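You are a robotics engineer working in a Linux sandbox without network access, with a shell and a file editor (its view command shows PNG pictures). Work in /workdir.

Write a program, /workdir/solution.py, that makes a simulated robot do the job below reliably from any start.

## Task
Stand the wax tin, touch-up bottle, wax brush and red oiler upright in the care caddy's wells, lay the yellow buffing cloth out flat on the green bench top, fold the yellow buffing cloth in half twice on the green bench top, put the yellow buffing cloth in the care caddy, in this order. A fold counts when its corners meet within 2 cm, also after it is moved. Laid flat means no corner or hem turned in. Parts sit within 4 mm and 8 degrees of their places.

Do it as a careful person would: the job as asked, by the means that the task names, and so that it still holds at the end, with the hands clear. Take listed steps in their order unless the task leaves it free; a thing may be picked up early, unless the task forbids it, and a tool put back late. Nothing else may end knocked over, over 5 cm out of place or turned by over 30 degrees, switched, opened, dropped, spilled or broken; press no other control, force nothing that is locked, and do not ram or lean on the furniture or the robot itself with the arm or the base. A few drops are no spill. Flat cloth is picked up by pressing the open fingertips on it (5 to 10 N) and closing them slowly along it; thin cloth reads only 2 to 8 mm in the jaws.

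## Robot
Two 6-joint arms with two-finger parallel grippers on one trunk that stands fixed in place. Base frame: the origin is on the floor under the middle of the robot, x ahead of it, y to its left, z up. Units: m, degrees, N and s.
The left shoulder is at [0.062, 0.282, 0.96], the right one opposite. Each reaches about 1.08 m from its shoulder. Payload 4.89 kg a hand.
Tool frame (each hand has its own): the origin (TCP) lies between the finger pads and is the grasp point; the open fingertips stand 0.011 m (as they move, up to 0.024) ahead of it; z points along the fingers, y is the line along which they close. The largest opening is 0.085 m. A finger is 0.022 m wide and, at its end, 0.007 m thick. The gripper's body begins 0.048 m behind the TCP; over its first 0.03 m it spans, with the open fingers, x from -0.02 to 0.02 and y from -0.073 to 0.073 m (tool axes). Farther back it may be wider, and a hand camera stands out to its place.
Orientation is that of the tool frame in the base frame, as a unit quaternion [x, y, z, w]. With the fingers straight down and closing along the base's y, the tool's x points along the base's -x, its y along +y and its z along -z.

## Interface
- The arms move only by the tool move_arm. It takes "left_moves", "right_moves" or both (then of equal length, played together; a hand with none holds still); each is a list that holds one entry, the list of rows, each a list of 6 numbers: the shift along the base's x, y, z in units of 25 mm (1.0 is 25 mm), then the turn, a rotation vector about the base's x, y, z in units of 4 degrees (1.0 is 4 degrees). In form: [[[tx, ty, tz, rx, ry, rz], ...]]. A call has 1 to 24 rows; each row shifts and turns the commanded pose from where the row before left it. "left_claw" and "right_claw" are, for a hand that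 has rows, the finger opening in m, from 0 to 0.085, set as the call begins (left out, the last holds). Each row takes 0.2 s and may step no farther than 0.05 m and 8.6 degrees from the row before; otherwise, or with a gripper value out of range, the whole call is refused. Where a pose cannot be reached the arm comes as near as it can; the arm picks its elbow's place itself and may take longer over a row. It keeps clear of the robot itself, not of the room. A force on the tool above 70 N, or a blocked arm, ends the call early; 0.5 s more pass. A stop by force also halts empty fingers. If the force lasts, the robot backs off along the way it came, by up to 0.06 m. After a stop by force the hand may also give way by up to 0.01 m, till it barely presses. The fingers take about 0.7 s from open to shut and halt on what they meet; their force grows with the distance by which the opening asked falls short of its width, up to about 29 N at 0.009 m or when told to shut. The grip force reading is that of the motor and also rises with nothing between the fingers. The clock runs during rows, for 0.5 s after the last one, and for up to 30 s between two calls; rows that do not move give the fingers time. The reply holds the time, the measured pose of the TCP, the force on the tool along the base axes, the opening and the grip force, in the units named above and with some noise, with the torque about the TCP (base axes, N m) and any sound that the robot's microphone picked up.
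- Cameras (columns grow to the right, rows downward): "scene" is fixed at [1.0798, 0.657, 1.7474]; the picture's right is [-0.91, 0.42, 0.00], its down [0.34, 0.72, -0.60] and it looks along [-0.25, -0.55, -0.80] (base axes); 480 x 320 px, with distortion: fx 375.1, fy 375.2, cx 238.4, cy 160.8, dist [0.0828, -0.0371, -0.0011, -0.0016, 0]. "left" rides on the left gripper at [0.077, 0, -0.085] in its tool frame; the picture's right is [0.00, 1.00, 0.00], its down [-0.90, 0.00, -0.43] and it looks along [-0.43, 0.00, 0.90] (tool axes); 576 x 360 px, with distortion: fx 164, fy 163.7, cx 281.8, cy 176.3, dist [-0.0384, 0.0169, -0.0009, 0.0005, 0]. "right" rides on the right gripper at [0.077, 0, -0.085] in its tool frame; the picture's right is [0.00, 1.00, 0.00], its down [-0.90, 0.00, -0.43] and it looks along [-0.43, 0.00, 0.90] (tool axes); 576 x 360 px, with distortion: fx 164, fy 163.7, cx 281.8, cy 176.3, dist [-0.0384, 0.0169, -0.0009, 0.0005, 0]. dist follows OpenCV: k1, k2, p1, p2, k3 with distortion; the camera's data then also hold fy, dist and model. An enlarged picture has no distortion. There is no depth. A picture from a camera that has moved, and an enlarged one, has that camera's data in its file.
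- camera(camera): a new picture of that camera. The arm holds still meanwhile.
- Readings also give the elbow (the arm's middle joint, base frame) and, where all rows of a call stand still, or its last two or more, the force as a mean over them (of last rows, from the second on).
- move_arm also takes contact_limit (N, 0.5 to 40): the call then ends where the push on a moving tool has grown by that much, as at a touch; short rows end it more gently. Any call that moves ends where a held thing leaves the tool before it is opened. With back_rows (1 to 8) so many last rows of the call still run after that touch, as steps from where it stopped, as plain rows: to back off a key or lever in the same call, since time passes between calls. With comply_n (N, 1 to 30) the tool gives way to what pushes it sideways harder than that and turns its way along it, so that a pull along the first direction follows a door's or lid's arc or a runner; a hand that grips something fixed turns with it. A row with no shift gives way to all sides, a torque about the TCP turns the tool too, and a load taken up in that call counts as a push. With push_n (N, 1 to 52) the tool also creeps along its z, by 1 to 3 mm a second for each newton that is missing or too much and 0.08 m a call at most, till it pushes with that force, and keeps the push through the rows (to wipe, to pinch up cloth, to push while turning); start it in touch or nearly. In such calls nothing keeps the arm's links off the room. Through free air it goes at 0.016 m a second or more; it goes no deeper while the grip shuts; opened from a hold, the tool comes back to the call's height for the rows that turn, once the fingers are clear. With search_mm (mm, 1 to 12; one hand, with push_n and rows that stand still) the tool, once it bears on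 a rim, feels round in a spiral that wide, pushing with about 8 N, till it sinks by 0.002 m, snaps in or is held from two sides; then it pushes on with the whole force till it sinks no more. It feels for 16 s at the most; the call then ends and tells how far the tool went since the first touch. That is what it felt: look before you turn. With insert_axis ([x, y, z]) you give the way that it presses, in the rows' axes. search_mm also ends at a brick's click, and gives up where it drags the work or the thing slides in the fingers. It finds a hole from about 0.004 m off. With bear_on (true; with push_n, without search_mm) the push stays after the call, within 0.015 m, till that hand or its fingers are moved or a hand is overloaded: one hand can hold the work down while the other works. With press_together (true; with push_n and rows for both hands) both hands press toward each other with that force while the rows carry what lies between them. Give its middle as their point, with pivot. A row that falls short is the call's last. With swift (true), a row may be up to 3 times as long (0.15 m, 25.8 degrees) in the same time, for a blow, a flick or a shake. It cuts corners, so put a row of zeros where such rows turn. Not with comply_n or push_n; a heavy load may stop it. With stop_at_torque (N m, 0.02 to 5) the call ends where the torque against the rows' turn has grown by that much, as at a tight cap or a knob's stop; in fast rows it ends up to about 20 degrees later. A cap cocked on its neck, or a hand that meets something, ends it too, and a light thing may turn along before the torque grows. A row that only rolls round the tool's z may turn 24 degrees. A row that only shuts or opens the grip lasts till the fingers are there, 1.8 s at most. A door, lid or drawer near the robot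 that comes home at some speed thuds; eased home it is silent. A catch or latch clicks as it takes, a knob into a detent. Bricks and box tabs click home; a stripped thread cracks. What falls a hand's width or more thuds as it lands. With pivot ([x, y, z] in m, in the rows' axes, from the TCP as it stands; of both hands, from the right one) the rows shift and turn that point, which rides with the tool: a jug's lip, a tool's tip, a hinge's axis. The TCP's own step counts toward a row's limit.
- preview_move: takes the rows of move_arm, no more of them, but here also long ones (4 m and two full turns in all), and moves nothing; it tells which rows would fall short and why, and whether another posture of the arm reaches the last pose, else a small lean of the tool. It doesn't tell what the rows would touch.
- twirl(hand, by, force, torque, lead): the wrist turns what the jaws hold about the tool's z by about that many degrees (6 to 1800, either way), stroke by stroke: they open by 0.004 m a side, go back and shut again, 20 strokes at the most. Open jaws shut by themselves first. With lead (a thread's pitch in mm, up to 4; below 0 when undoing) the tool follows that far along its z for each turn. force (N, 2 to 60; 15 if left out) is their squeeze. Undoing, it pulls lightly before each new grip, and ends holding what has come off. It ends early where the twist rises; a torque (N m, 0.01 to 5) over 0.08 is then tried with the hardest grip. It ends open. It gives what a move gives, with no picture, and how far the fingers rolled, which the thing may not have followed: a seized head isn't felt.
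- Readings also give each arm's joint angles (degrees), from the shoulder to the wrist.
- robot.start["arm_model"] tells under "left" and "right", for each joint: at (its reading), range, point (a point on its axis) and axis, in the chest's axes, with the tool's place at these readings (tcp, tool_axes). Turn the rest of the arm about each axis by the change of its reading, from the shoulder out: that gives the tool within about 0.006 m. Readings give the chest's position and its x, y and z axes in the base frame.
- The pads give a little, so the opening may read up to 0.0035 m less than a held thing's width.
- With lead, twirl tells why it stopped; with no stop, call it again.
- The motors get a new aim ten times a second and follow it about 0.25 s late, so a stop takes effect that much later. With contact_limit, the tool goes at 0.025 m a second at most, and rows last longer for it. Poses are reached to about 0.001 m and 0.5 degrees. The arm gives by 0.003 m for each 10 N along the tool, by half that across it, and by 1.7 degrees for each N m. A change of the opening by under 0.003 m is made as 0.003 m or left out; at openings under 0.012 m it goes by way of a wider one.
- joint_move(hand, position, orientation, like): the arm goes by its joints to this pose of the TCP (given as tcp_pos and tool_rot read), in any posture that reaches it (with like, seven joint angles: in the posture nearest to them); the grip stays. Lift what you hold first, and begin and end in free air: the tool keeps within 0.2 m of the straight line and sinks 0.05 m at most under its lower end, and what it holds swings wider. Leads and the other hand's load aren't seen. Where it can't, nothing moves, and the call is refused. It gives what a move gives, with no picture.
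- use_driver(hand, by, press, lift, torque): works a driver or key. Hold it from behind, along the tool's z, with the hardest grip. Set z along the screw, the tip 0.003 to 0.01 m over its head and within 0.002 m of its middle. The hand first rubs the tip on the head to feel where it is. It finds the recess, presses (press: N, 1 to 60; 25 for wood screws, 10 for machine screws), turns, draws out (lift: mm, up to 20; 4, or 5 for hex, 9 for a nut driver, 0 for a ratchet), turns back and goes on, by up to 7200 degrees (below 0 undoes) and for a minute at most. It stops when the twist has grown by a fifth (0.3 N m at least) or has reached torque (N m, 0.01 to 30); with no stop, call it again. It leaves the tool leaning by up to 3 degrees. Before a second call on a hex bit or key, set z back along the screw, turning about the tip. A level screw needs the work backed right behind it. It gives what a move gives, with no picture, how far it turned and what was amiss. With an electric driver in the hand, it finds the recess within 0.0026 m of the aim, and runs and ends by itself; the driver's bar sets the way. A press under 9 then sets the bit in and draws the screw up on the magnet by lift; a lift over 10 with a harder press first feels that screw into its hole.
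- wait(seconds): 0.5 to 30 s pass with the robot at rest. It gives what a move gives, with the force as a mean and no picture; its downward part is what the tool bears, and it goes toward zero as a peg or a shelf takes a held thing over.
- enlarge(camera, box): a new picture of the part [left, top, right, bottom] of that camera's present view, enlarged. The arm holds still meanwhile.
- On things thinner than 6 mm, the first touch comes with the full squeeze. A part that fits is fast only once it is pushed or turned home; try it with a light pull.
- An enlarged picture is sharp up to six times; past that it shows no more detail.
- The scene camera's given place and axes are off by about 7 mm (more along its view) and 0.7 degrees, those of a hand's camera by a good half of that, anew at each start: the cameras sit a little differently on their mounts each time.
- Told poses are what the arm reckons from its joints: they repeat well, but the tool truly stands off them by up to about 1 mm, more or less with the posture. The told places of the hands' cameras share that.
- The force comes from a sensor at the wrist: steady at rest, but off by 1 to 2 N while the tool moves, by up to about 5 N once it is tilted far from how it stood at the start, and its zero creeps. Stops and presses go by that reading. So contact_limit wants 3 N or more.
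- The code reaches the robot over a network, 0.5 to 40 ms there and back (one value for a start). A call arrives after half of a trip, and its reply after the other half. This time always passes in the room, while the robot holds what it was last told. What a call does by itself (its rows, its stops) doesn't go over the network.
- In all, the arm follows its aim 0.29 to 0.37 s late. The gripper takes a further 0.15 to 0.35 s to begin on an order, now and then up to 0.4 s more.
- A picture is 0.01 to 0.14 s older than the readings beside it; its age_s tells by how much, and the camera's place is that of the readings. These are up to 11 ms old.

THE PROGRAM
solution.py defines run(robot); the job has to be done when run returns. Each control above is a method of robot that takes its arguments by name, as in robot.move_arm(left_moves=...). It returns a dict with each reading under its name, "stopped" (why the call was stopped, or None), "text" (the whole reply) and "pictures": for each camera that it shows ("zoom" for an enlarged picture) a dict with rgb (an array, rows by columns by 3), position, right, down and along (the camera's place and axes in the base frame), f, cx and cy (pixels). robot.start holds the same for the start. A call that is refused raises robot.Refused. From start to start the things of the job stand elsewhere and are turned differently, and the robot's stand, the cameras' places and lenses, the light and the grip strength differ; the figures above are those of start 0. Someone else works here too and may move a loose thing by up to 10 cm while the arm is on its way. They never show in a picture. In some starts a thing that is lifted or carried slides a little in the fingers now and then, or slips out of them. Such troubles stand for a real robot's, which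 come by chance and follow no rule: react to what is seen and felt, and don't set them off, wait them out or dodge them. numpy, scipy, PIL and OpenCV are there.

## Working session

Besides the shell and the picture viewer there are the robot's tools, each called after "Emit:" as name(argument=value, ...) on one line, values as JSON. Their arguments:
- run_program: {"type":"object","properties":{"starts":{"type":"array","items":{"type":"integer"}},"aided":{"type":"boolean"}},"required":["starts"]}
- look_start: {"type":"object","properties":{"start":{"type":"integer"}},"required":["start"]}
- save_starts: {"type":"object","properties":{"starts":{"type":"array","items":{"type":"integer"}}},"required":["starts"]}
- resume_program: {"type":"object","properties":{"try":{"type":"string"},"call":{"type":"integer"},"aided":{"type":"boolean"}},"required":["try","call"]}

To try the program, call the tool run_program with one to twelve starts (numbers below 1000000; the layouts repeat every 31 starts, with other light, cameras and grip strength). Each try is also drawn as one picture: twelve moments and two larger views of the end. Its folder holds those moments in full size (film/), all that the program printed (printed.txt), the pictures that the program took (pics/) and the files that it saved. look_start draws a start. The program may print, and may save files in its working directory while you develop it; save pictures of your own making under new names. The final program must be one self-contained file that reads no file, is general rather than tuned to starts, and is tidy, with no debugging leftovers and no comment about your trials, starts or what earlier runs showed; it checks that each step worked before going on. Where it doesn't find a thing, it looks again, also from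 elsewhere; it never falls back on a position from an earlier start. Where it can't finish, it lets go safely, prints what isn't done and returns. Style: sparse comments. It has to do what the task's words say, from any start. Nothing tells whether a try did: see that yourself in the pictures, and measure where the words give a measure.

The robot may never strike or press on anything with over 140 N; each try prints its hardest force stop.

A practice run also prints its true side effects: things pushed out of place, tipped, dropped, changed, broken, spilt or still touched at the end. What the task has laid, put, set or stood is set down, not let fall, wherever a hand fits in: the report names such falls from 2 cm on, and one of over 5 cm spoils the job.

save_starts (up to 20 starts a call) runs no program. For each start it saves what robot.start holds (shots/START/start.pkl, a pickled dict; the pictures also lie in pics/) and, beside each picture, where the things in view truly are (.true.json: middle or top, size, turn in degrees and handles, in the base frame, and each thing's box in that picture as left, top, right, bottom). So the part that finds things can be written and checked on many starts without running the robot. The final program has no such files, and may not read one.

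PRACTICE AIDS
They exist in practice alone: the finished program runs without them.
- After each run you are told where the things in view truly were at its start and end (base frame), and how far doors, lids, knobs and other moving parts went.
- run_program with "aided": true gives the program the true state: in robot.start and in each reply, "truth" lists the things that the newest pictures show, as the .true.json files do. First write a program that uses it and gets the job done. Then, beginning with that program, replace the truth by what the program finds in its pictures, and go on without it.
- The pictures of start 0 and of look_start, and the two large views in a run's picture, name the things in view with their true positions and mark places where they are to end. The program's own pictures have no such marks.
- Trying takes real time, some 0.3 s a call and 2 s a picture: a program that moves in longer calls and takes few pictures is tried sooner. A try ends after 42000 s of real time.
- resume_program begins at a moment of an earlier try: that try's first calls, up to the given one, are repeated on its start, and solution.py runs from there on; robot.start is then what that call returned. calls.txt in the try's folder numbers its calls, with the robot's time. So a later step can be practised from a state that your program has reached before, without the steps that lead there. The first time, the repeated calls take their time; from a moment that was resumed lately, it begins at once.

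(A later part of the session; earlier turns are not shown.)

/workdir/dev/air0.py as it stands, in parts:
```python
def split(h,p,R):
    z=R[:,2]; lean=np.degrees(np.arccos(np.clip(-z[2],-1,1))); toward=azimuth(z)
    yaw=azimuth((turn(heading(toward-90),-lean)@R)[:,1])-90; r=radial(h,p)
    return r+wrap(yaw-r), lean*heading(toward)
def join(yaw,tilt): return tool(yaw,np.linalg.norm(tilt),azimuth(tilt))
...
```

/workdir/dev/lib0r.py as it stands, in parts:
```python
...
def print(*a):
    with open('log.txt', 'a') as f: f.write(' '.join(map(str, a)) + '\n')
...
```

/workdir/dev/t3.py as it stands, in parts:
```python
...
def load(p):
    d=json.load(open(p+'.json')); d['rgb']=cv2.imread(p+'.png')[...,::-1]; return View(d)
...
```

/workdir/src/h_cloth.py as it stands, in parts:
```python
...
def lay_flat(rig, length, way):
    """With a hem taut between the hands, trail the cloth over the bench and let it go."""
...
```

View /workdir/dev/m.png

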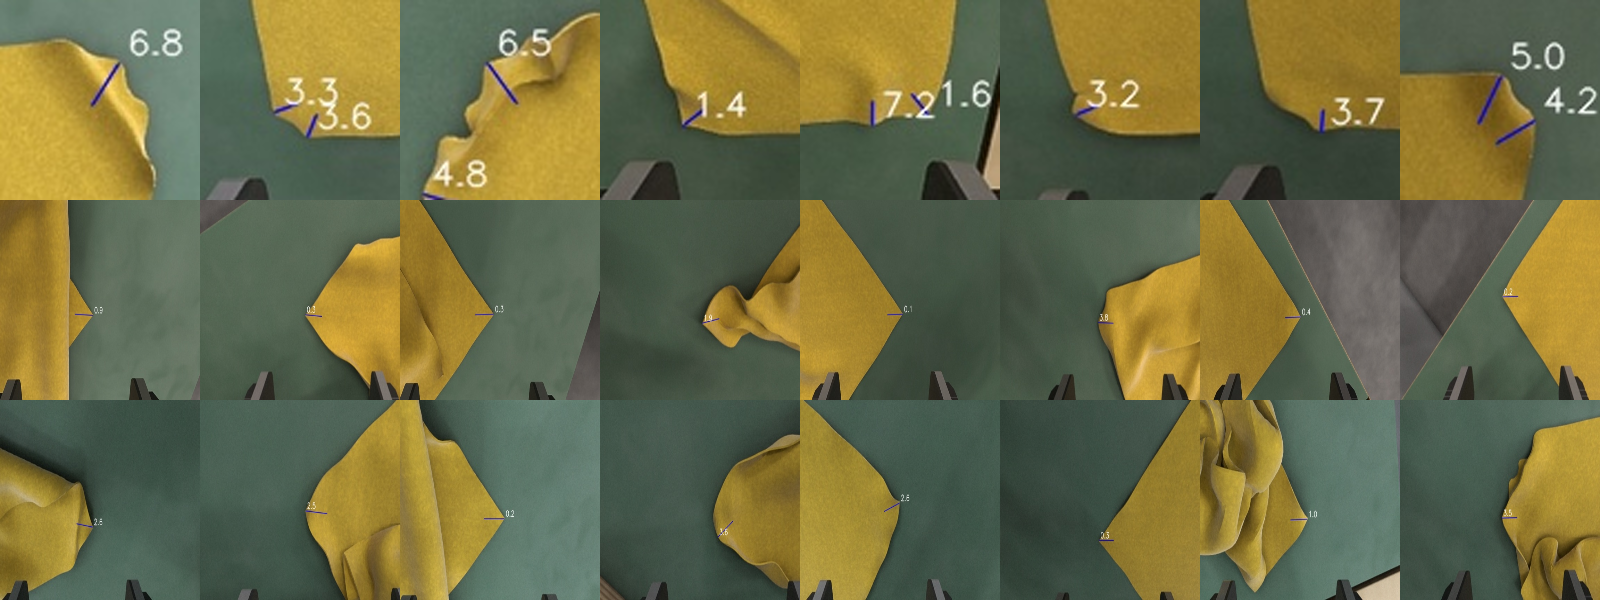

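```bash
cd /workdir
cat > dev/data.py <<'E'
import pickle,glob,sys,numpy as np,cv2,os
G={}
def load_src(upto='h'):
    s=''.join(open(f).read() for f in sorted(glob.glob('/workdir/src/[a-%s]_*.py'%upto))); G['note']=lambda *a:0; exec(s,G); return G
def views(run='015',kinds=None):
    for f in sorted(glob.glob(f'/workdir/runs/{run}_*/d*.pkl')):
        d=pickle.load(open(f,'rb'))
        if kinds and d['kind'] not in kinds: continue
        v=G['View'].__new__(G['View']); v.__dict__.update(d['view']); d['v']=v; d['id']=f.split('start')[1][:-4]; yield d
def tr(d,name,key='centre'): return next((t for t in d['truth'] or [] if name in t['name'] and key in t),None)
def sheet(ims,cols,w,h=None,out='/workdir/dev/m.png'):
    h=h or w; T=[]
    for im in ims:
        k=min(w/im.shape[1],h/im.shape[0]); a=cv2.resize(im,None,fx=k,fy=k,interpolation=cv2.INTER_AREA)[:h,:w]; b=np.zeros((h,w,3),np.uint8); b[:a.shape[0],:a.shape[1]]=a; T.append(b)
    T+=[T[0]*0]*(-len(T)%cols); cv2.imwrite(out,np.vstack([np.hstack(T[i:i+cols]) for i in range(0,len(T),cols)])[...,::-1])
E
cd dev; python3 - <<'E'
from data import *
load_src('d'); D=[d for d in views() if d['id'].startswith('34/')]
print([(d['kind'],d.get('name','')[-5:],d['v'].rgb.shape[:2]) for d in D])
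sheet([d['v'].rgb for d in D if d['kind']!='whole'][:21],7,250,250)
E
```

```text
[('survey', '', (358, 576)), ('whole', '', (360, 576)), ('survey', '', (358, 576)), ('whole', '', (360, 576)), ('survey', '', (320, 480)), ('item', 'x tin', (358, 576)), ('item', 'x tin', (358, 576)), ('caddy', '', (358, 576)), ('item', 'x tin', (358, 576)), ('item', 'ottle', (358, 576)), ('item', 'ottle', (358, 576)), ('caddy', '', (358, 576)), ('item', 'ottle', (358, 576)), ('item', 'brush', (358, 576)), ('item', 'brush', (358, 576)), ('caddy', '', (358, 576)), ('item', 'brush', (358, 576)), ('item', 'oiler', (358, 576)), ('item', 'oiler', (358, 576)), ('caddy', '', (358, 576)), ('item', 'oiler', (358, 576)), ('survey', '', (358, 576)), ('whole', '', (360, 576)), ('survey', '', (358, 576)), ('whole', '', (360, 576)), ('survey', '', (320, 480))]
```

View /workdir/dev/m.png

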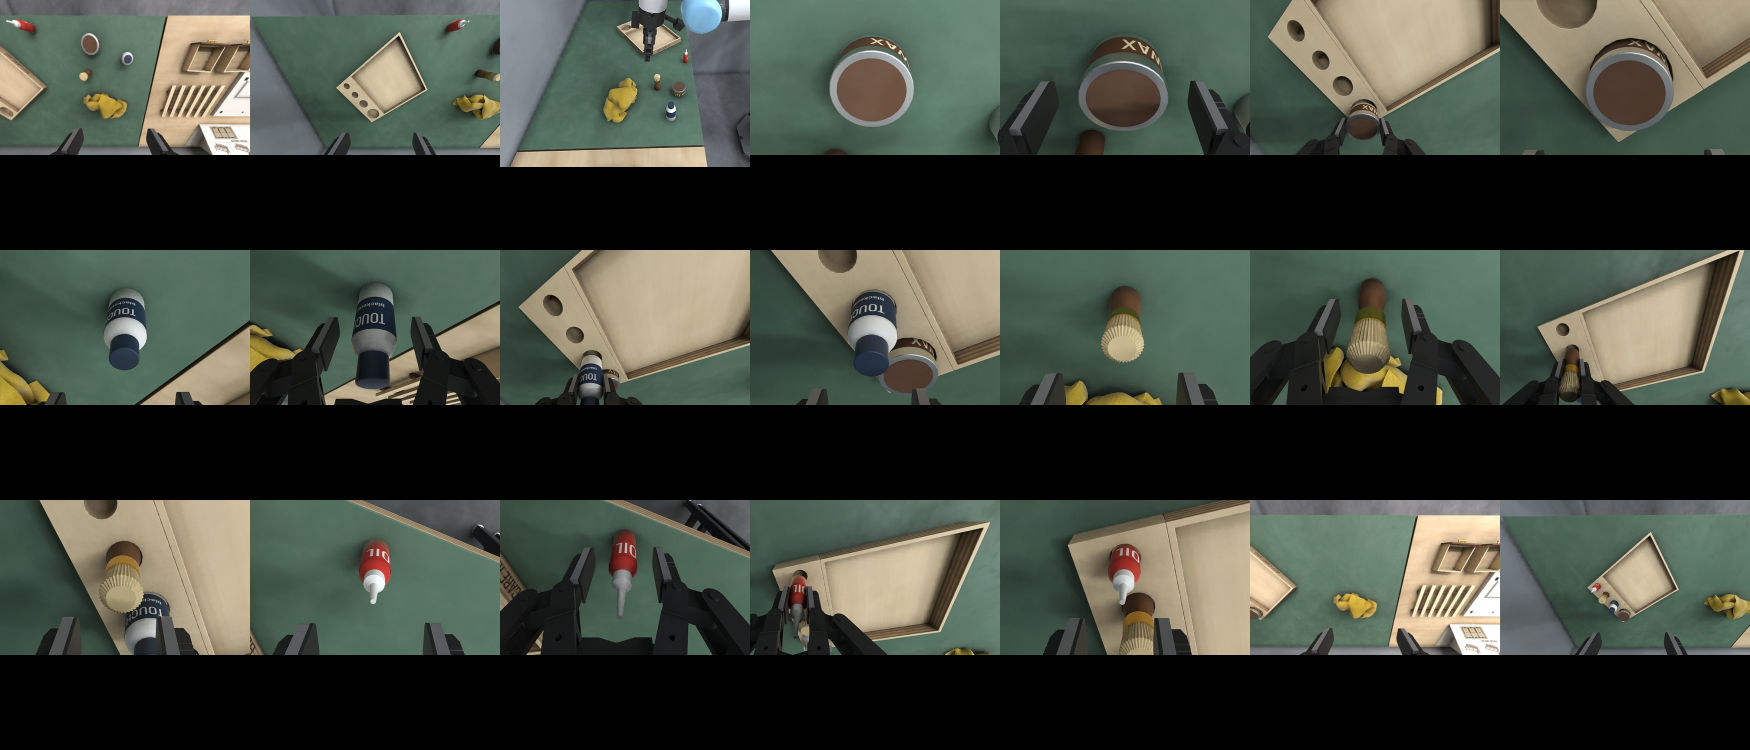

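```bash
cd /workdir; ls; ls src dev; wc -l src/*
```

```text
dev
pics
runs
shots
solution.py
src
start0
dev:
aided_items.py
air0.py
att.py
build.sh
cloth0.py
data.py
devlib.py
e1.py
e2.py
e3.py
e4.py
e5.py
e6.py
e7.py
guard.py
guard2.py
h_cloth_v1.py
lg.sh
lib0.py
lib0r.py
lib1.py
m.png
mk1.py
mk2.py
mk3.py
mock.py
mont.py
olditems.py
overview.py
r0.png
r16.png
r2.png
r3.png
scenes0.png
scenes1.png
sm.sh
sm3.sh
stubs.py
t1.py
t10.py
t2.py
t3.py
t4.py
t5.py
t6.py
t7.py
t8.py
t9.py
util.py
x1.py
x2.py
x3.py
x4.py

src:
a_base.py
b_arm.py
c_view.py
d_rig.py
f_items.py
g_clothsee.py
h_cloth.py
i_fold.py
   76 src/a_base.py
  125 src/b_arm.py
   97 src/c_view.py
  204 src/d_rig.py
  204 src/f_items.py
   98 src/g_clothsee.py
  210 src/h_cloth.py
   88 src/i_fold.py
 1102 total
```

```bash
cd /workdir; cat src/a_base.py src/b_arm.py src/c_view.py
```

```text
"""Fill the care caddy: stand four items in its wells, then spread, fold and stow the cloth."""
from collections import namedtuple

import cv2
import numpy as np
from scipy.ndimage import gaussian_filter1d, minimum_filter1d
from scipy.optimize import minimize
from scipy.spatial.transform import Rotation

BENCH_Z = 0.74
RIM_Z, FLOOR_Z = BENCH_Z + 0.026, BENCH_Z + 0.006
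UP = np.array([0., 0., 1.])
SIDE = {'left': 1, 'right': -1}
OTHER = {'left': 'right', 'right': 'left'}


class Trouble(Exception):
    """A step did not go as planned."""


# ---------------------------------------------------------------- geometry

def vec(*a):
    return np.array(a, float)


def norm(v):
    return np.linalg.norm(v, axis=-1)


def unit(v):
    return v / (norm(v)[..., None] + 1e-12)


def heading(deg):
    a = np.radians(deg)
    return np.stack([np.cos(a), np.sin(a), 0 * a], -1)


def azimuth(v):
    return float(np.degrees(np.arctan2(v[1], v[0])))


def angle(a, b):
    return np.degrees(np.arccos(np.clip((unit(a) * unit(b)).sum(-1), -1, 1)))


def wrap(a, period=360.):
    return (a + period / 2) % period - period / 2


def turn(axis, deg):
    return Rotation.from_rotvec(unit(axis) * np.radians(deg)).as_matrix()


def above(p, height):
    return vec(p[0], p[1], BENCH_Z + height)


def grid(*axes):
    return np.stack(np.meshgrid(*axes, indexing='ij'), -1)


def span(reach, step):
    n = int(round(reach / step))
    return np.arange(-n, n + 1) * step


def cube(centre, *half):
    return centre + grid(*[(-h, h) for h in half]).reshape(-1, len(half))


def tool(yaw=0., lean=0., toward=None):
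    """Fingers down with the camera behind heading yaw, then leant to point toward a heading."""
    toward = yaw if toward is None else toward
    return turn(heading(toward - 90), lean) @ turn(UP, yaw) @ np.diag([-1., 1., -1.])


# ---------------------------------------------------------------- arm model

JOINT_RANGE = vec([-164, 164], [-89, 106], [0, 158], [-60, 267], [16, 164], [-170, 170])


def shoulder(hand):
    return vec(0.06, SIDE[hand] * 0.42, 0.96)


def tip(opening):
    """How far the fingertips stand ahead of the TCP."""
    return np.sqrt(0.057 ** 2 - (opening / 2 - 0.006) ** 2) - 0.033


def cross(a, b):
    return vec(a[1] * b[2] - a[2] * b[1], a[2] * b[0] - a[0] * b[2], a[0] * b[1] - a[1] * b[0])


def joints(hand, pose):
    """Joint angles of the elbow-up posture, the left arm mirrored; None if out of reach."""
    p, R = pose
    mirror = vec(1, -SIDE[hand], 1)
    z, x = R[:, 2] * mirror, R[:, 0] * mirror
    wrist = (p - shoulder(hand)) * mirror - 0.2421 * z
    radius = np.hypot(wrist[0], wrist[1])
    if radius < 0.15:
        return None
    q1 = azimuth(wrist) - np.degrees(np.arcsin(0.134 / radius))
    out, across = heading(q1), heading(q1 + 90)
    link = unit(cross(z, across))
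    u, h = (wrist - 0.1 * link) @ out, (wrist - 0.1 * link)[2]
    c = (u * u + h * h - 0.425 ** 2 - 0.392 ** 2) / (2 * 0.425 * 0.392)
    if abs(c) > 1:
        return None
    q3 = np.arccos(c)
    q2 = np.arctan2(u, h) - np.arctan2(0.392 * np.sin(q3), 0.425 + 0.392 * c)
    q4 = q2 + q3 + np.arctan2(link[2], link @ out)
    q5 = np.arccos(np.clip(z @ across, -1, 1))
    q6 = np.arctan2(cross(x, link) @ z, -link @ x)
    return np.r_[q1, np.degrees([q2, q3, q4, q5, q6])]


def reachable(hand, pose, bend=16., slack=0.):
    q = joints(hand, pose)
    return q is not None and q[2] > bend and bool(
        np.all((q > JOINT_RANGE[:, 0] - slack) & (q < JOINT_RANGE[:, 1] + slack)))


def radial(hand, p):
    """The heading of the arm's plane when the hand is over p."""
    d = (p - shoulder(hand))[:2]
    return azimuth(d) + SIDE[hand] * np.degrees(np.arcsin(0.134 / max(norm(d), 0.2)))


def attitude(hand, pose):
    """Yaw, unwrapped to the wrist's range, and the lean as a level vector."""
    p, R = pose
    lean, toward = angle(R[:, 2], -UP), azimuth(R[:, 2])
    yaw = azimuth(turn(heading(toward - 90), -lean) @ R[:, 1]) - 90
    middle = radial(hand, p - 0.2421 * R[:, 2])
    return middle + wrap(yaw - middle), lean * heading(toward)


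def blend(hand, a, b, steps):
    """Poses from a to b: the fingertips go straight and the wrist never winds past its end."""
    (yaw0, lean0), (yaw1, lean1) = attitude(hand, a), attitude(hand, b)
    start, end = a[0] + .02 * a[1][:, 2], b[0] + .02 * b[1][:, 2]
    upright = norm(a[1][2] - b[1][2]) < .03
    poses = []
    for t in np.arange(1, steps + 1) / steps:
        if upright:
            lean = turn(UP, t * (yaw1 - yaw0)) @ ((1 - t) * lean0 + t * turn(UP, yaw0 - yaw1) @ lean1)
        else:
            lean = (1 - t) * lean0 + t * lean1
        R = tool(yaw0 + t * (yaw1 - yaw0), norm(lean), azimuth(lean))
        poses.append((start + t * (end - start) - .02 * R[:, 2], R))
    return poses


def shifted(pose, by):
    return pose[0] + by, pose[1]


def pointing(hand, point, yaw, least=0):
    """The least leant pose that brings the shut fingertips to a point."""
    for lean in range(least, 80, 2):
        R = tool(yaw, lean, radial(hand, point))
        pose = point - tip(0) * R[:, 2], R
        if reachable(hand, pose, 24):
            return pose
    raise Trouble(f'the {hand} hand cannot reach {point.round(2)}')


def hand_balls(opening):
    """Balls (x, y, z, radius) that cover the gripper, its camera and the wrist, in tool axes."""
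    y, z = opening / 2, tip(opening)
    balls = [(0, 0, -.075, .03), (0, 0, -.12, .04), (0, 0, -.18, .04), (0, 0, -.25, .05),
             (.082, 0, -.096, .021), (-.042, 0, -.097, .026)]
    for s in (-1, 1):
        balls += [(0, s * (.035 + y * .6), -.045, .016), (0, s * .058, -.07, .018)]
        for x in (-1, 1):
            balls += [(x * .0075, s * (y + .0035), z - .0035, .0035), (x * .008, s * (y + .022), z - .053, .011)]
            balls += [(x * .004, s * (y + .007), z - back, .008) for back in (.013, .025, .037)]
    return np.array(balls)


def arm_balls(hand, pose, opening):
    balls = hand_balls(opening)
    balls[:, :3] = pose[0] + balls[:, :3] @ pose[1].T
    q = joints(hand, pose)
    if q is None:
        return balls
    out, across = heading(-SIDE[hand] * q[0]), heading(-SIDE[hand] * (q[0] + 90))
    upper, fore = np.radians([q[1], q[1] + q[2]])
    elbow = shoulder(hand) + .425 * (np.sin(upper) * out + np.cos(upper) * UP)
    wrist = elbow + .392 * (np.sin(fore) * out + np.cos(fore) * UP)
    links = [(*(elbow + k * (wrist - elbow)), .045) for k in (.2, .4, .6, .8)]
    links += [(*(wrist + k * across), .048) for k in (-.02, .06, .14)]
    return np.vstack([balls, links, (*elbow, .07)])


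def gap(a, b):
    return (norm(a[:, None, :3] - b[:, :3]) - a[:, 3:] - b[:, 3]).min()


# ---------------------------------------------------------------- pictures

class View:
    """A picture with its camera model."""

    def __init__(self, data):
        self.rgb = data['rgb']
        self.pos = np.array(data['position'], float)
        self.axes = np.array([data['right'], data['down'], data['along']], float)
        self.focal = vec(data['f'], data.get('fy', data['f']))
        self.centre = vec(data['cx'], data['cy'])
        self.dist = np.array(data.get('dist', np.zeros(5)), float)
        self.size = np.array(self.rgb.shape[1::-1])

    def corrected(self, mount):
        """Apply a mounting error, given as shift and turn in the camera's own axes."""
        self.pos = self.pos + mount[:3] @ self.axes
        self.axes = Rotation.from_rotvec(mount[3:]).as_matrix().T @ self.axes
        return self

    def px(self, points):
        c = (points - self.pos) @ self.axes.T
        depth = np.maximum(c[..., 2], 1e-3)
        x, y = np.clip(c[..., 0] / depth, -3, 3), np.clip(c[..., 1] / depth, -3, 3)
        k1, k2, p1, p2, _ = self.dist
        rr = np.minimum(x * x + y * y, 2 * ((self.size / self.focal / 2) ** 2).sum())
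        gain = 1 + rr * (k1 + rr * k2)
        uv = np.stack([x * gain + 2 * p1 * x * y + p2 * (rr + 2 * x * x),
                       y * gain + 2 * p2 * x * y + p1 * (rr + 2 * y * y)], -1)
        return np.where(c[..., 2:] > 1e-3, uv * self.focal + self.centre, -1e4)

    def ray(self, uv):
        K = np.array([[self.focal[0], 0, self.centre[0]], [0, self.focal[1], self.centre[1]], [0, 0, 1]])
        xy = cv2.undistortPoints(np.asarray(uv, float).reshape(-1, 1, 2), K, self.dist)[:, 0]
        return unit(np.c_[xy, np.ones(len(xy))] @ self.axes)

    def on(self, uv, z):
        d = self.ray(uv)
        return self.pos + d * (z - self.pos[2]) / np.minimum(d[:, 2:], -0.05)

    def logs(self, blur=1.):
        return np.log(cv2.GaussianBlur(self.rgb.astype(np.float32), (0, 0), blur) + 4)


def sample(image, uv, outside=0.):
    """Bilinear lookup of an image at an array of pixel positions."""
    flat = uv.reshape(-1, 2).astype(np.float32)
    padded = np.resize(flat, (-(-len(flat) // 1024), 1024, 2))
    values = cv2.remap(image, padded, None, cv2.INTER_LINEAR, borderValue=(outside,) * 4)
    return values.reshape(-1, *image.shape[2:])[:len(flat)].reshape(uv.shape[:-1] + image.shape[2:])


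def segment(a, b, n):
    return np.asarray(a) + np.linspace(0.1, 0.9, n)[:, None] * (np.asarray(b) - a)


def image_normals(view, points, tangents):
    t = unit(view.px(points + 1e-4 * tangents) - view.px(points))
    return np.stack([t[:, 1], -t[:, 0]], -1)


def pad_edges(opening):
    """Points and tangents on the outline of both finger pads, in tool axes, dark side to the left."""
    y, z = opening / 2, tip(opening)
    x = .0095
    corners = np.array([(x, y + .0065, z - .004), (x, y + .0065, z), (x, y, z), (-x, y, z), (-x, y, z - .035)])
    points, tangents = [], []
    for s in (1, -1):
        for a, b, n in zip(corners * (1, s, 1), corners[1:] * (1, s, 1), (2, 12, 16, 12)):
            points.append(segment(a, b, n))
            tangents.append(np.tile(unit(b - a) * s, (n, 1)))
    return np.vstack(points), np.vstack(tangents)


def mount_error(view, pose, opening):
    """Find how a hand camera really sits from where it shows the open finger pads."""
    p, R = pose
    points, tangents = pad_edges(opening)
    points = p + points @ R.T
    normals = image_normals(view, points, tangents @ R.T)
    pixel = view.focal[0] / 164

    def contrast(shifts, roll, grey, width):
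        moved = view.pos + (points - view.pos - shifts[..., None, :] @ view.axes) @ turn(view.axes[2], roll)
        uv = view.px(moved)
        step = sample(grey, uv - normals * width) - sample(grey, uv + normals * width)
        return np.clip(step, -.2, .8).mean(-1)

    shifts = grid(*[span(.009, .00075)] * 3).reshape(-1, 3)
    start = shifts[np.argmax(contrast(shifts, 0, view.logs(.7 * pixel).mean(2), 1.5 * pixel))]
    grey = cv2.GaussianBlur(view.rgb.astype(np.float32).mean(2), (0, 0), .8)
    grey /= 2 * np.median(grey)
    best = minimize(lambda x: .002 * x[3] ** 2 - contrast(x[:3] / 1000, x[3], grey, 1.), np.r_[start * 1000, 0],
                    method='Powell', options=dict(xtol=.02, ftol=1e-4))
    return np.r_[best.x[:3] / 1000, 0, 0, np.radians(best.x[3])], -best.fun
```

```bash
cd /workdir; cat src/d_rig.py
```

```text
# ---------------------------------------------------------------- the room and the robot

CADDY_HALF = vec(.112, .15)
WELL_ROW, TRAY_ROW, TRAY_HALF = .11, -.038, .106
Item = namedtuple('Item', 'radius height well bore grips')
ITEMS = {
    'wax tin': Item(.028, .041, -.0747, .029, (.025,)),
    'touch-up bottle': Item(.018, .086, -.0075, .019, (.030, .042)),
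    'wax brush': Item(.013, .083, .0451, .0142, (.027, .044)),
    'red oiler': Item(.011, .084, .0911, .012, (.027, .036)),
}


def in_caddy(caddy, u, w, z):
    return vec(caddy[0], caddy[1], z) + u * heading(caddy[2]) + w * heading(caddy[2] + 90)


class World:
    """What is known of the bench, the caddy (x, y, yaw) and the things that stand about."""

    def __init__(self):
        self.front, self.back, self.right, self.left = .5, 1.2, -.6, .6
        self.caddy = None
        self.feet, self.posts = {}, {}

    def place(self, name, foot):
        self.feet[name] = foot
        self.posts[name] = [(foot[0], foot[1], ITEMS[name].radius, foot[2] + ITEMS[name].height)]

    def caddy_distance(self, points):
        d = points - in_caddy(self.caddy, 0, 0, 0)
        local = np.stack([d @ heading(self.caddy[2]), d @ heading(self.caddy[2] + 90)], -1)
        return (np.abs(local) - CADDY_HALF).max(-1)

    def clearance(self, balls, skip=()):
        """Least distance of the balls from the room; fingertips may touch the bench."""
        P, r = balls[:, :3], balls[:, 3]
        finger = r < .01

        def solid(sideways, top):
            over = P[:, 2] - top
            return np.where((sideways > 0) & (over > 0), np.hypot(sideways, over), np.maximum(sideways, over))

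        beside = self.front - P[:, 0]
        distances = [P[:, 1] - self.right + .03, self.back - P[:, 0], solid(beside, BENCH_Z - .02 * finger),
                     solid(np.maximum(beside, self.left + .08 - P[:, 1]), BENCH_Z + .07)]
        if self.caddy is not None and 'caddy' not in skip:
            distances.append(solid(self.caddy_distance(P), RIM_Z - .008 * finger))
        for name, posts in self.posts.items():
            if name not in skip:
                distances += [solid(norm(P[:, :2] - (x, y)) - radius, top) for x, y, radius, top in posts]
        return (np.array(distances) - r).min()


class Rig:
    """The robot, with every path checked before it is run and every arrival after."""

    def __init__(self, robot):
        self.robot, self.now = robot, robot.start
        self.world = World()
        self.mount = {name: np.zeros(6) for name in ('scene', 'left', 'right')}
        self.lens = robot.start['pictures']

    def call(self, control, **arguments):
        try:
            reply = getattr(self.robot, control)(**arguments)
        except self.robot.Refused as refusal:
            raise Trouble(f'{control} was refused: {refusal}')
        if 'left_tcp_pos' in reply:
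            self.now = reply
        trace(self, control, reply)  #DEV
        return reply

    def pose(self, hand):
        return np.array(self.now[hand + '_tcp_pos']), Rotation.from_quat(self.now[hand + '_tool_rot']).as_matrix()

    def width(self, hand):
        return self.now[hand + '_grip_width']

    def tips(self, hand):
        p, R = self.pose(hand)
        return p + tip(self.width(hand)) * R[:, 2]

    def yaw(self, hand):
        return attitude(hand, self.pose(hand))[0]

    def track(self, paths, speed):
        """Cut the legs of the hands' paths into rows that the robot accepts."""
        track = {hand: [self.pose(hand)] for hand in paths}
        for leg in range(max(map(len, paths.values()))):
            goals = {hand: path[min(leg, len(path) - 1)] for hand, path in paths.items()}
            steps = 1
            while True:
                poses = {hand: [track[hand][-1]] + blend(hand, track[hand][-1], goals[hand], steps) for hand in paths}
                rows = np.vstack([self.rows(p) for p in poses.values()])
                excess = max(norm(rows[:, :3]).max() * .125 / speed, norm(rows[:, 3:]).max() / 2.1)
                if excess <= 1 and (steps > 1 or excess < .9):
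                    break
                steps = max(steps + 1, int(steps * excess))
            for hand in paths:
                track[hand] += poses[hand][1:]
        return track

    @staticmethod
    def rows(poses):
        return np.array([np.r_[(q - p) / .025, Rotation.from_matrix(Q @ R.T).as_rotvec(degrees=True) / 4]
                         for (p, R), (q, Q) in zip(poses, poses[1:])])

    def fault(self, track, claw=None, skip=()):
        """Why a track must not be run, or None. It may start closer to things than it may come."""
        opening = {hand: max(self.width(hand), (claw or {}).get(hand, 0)) for hand in SIDE}
        balls = {hand: arm_balls(hand, self.pose(hand), opening[hand]) for hand in SIDE}
        least_gap = min(.012, gap(*balls.values()) - .003)
        least = {hand: min(.001, self.world.clearance(balls[hand], skip) - .002) for hand in track}
        for poses in list(zip(*track.values()))[1:]:
            for hand, pose in zip(track, poses):
                if not reachable(hand, pose, 4, 4):
                    return f'the {hand} hand would leave its reach at {pose[0].round(2)}'
                balls[hand] = arm_balls(hand, pose, opening[hand])
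                if self.world.clearance(balls[hand], skip) < least[hand]:
                    return f'the {hand} arm would touch something at {pose[0].round(2)}'
            if gap(*balls.values()) < least_gap:
                return f'the arms would meet at {poses[0][0].round(2)}'

    def move(self, paths, speed=.24, claw=None, rest=0, skip=(), touch=None):
        """Run paths (lists of poses). With touch, stop at that force and tell whether it came."""
        track = self.track(paths, speed)
        fault = self.fault(track, claw, skip)
        if fault:
            raise Trouble(fault)
        rows = {hand: self.rows(poses).tolist() + [[0.] * 6] * rest for hand, poses in track.items()}
        options = {hand + '_claw': float(opening) for hand, opening in (claw or {}).items()}
        if touch:
            options['contact_limit'] = touch
        for first in range(0, len(next(iter(rows.values()))), 24):
            moves = {hand + '_moves': [rows[hand][first:first + 24]] for hand in rows}
            stopped = self.call('move_arm', **moves, **options)['stopped']
            if stopped and touch and 'left the tool' not in stopped and 'passed its limit' not in stopped:
                return True
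            if stopped:
                raise Trouble(stopped)
            for hand, poses in track.items():
                p, R = poses[min(first + 24, len(poses) - 1)]
                if norm(self.pose(hand)[0] - p) > .012 or np.trace(self.pose(hand)[1] @ R.T) < 2.99:
                    raise Trouble(f'the {hand} hand did not arrive')
        return False

    def reach(self, hand, pose, opening):
        """Bring an empty hand to a pose, by a detour if the other arm is in the way."""
        away = unit((pose[0] - self.pose(OTHER[hand])[0]) * (1, 1, 0))
        home = unit((shoulder(hand) - pose[0]) * (1, 1, 0))
        paths = [[pose]] + [[shifted(pose, far * way + .03 * UP), pose]
                            for far in (.1, .2, .3) for way in (unit(away + home), away, home)]
        claw = {hand: opening}
        path = next((path for path in paths if not self.fault(self.track({hand: path}, .24), claw)), paths[0])
        self.move({hand: path}, claw=claw)

    def still(self, claw, rows=2, **options):
        """Set the fingers while the hands stay where they are."""
        for hand, opening in claw.items():
            options.update({hand + '_moves': [[[0.] * 6] * rows], hand + '_claw': float(opening)})
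        return self.call('move_arm', **options)

    def rise(self, hands, height, **options):
        """Draw the fingertips straight up to a height over the bench."""
        paths = {}
        for hand in hands:
            goal = above(self.tips(hand), height)
            if goal[2] > self.tips(hand)[2] + .004:
                pose = shifted(self.pose(hand), goal - self.tips(hand))
                paths[hand] = [pose if reachable(hand, pose) else pointing(hand, goal, self.yaw(hand))]
        if paths:
            self.move(paths, **options)

    def picture(self, camera, points=None):
        """A picture of the whole view, or enlarged to the given points."""
        if points is None:
            return View(self.call('camera', camera=camera)['pictures'][camera]).corrected(self.mount[camera])
        whole = View(self.lens[camera])
        if camera != 'scene':
            p, R = self.pose(camera)
            whole.pos, whole.axes = p + R @ (.077, 0, -.085), vec((0, 1, 0), (-.903, 0, -.43), (-.43, 0, .903)) @ R.T
        uv = whole.corrected(self.mount[camera]).px(points)
        low = np.clip(np.floor(uv.min(0)), 0, whole.size - 24)
        high = np.clip(np.ceil(uv.max(0)), low + 24, whole.size)
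        reply = self.call('enlarge', camera=camera, box=[int(n) for n in (*low, *high)])
        return View(reply['pictures']['zoom']).corrected(self.mount[camera])

    def calibrate(self, hand):
        p, R = self.pose(hand)
        self.mount[hand] = np.zeros(6)
        view = self.picture(hand, p + cube(vec(0, 0, -.006), .026, .062, .02) @ R.T)
        self.mount[hand], contrast = mount_error(view, (p, R), min(self.width(hand), .085))
        note('mount', hand, (self.mount[hand] * 1000).round(1), round(contrast, 2))  #DEV
        return contrast > .1

    def park(self, *hands):
        self.rise(hands, .14)
        for hand in hands:
            pose = pointing(hand, vec(.47, .56, 1.02) if hand == 'left' else vec(.52, -.36, 1.02), 0)
            if norm(self.pose(hand)[0] - pose[0]) > .01 or self.width(hand) < .08:
                self.reach(hand, pose, .085)
```

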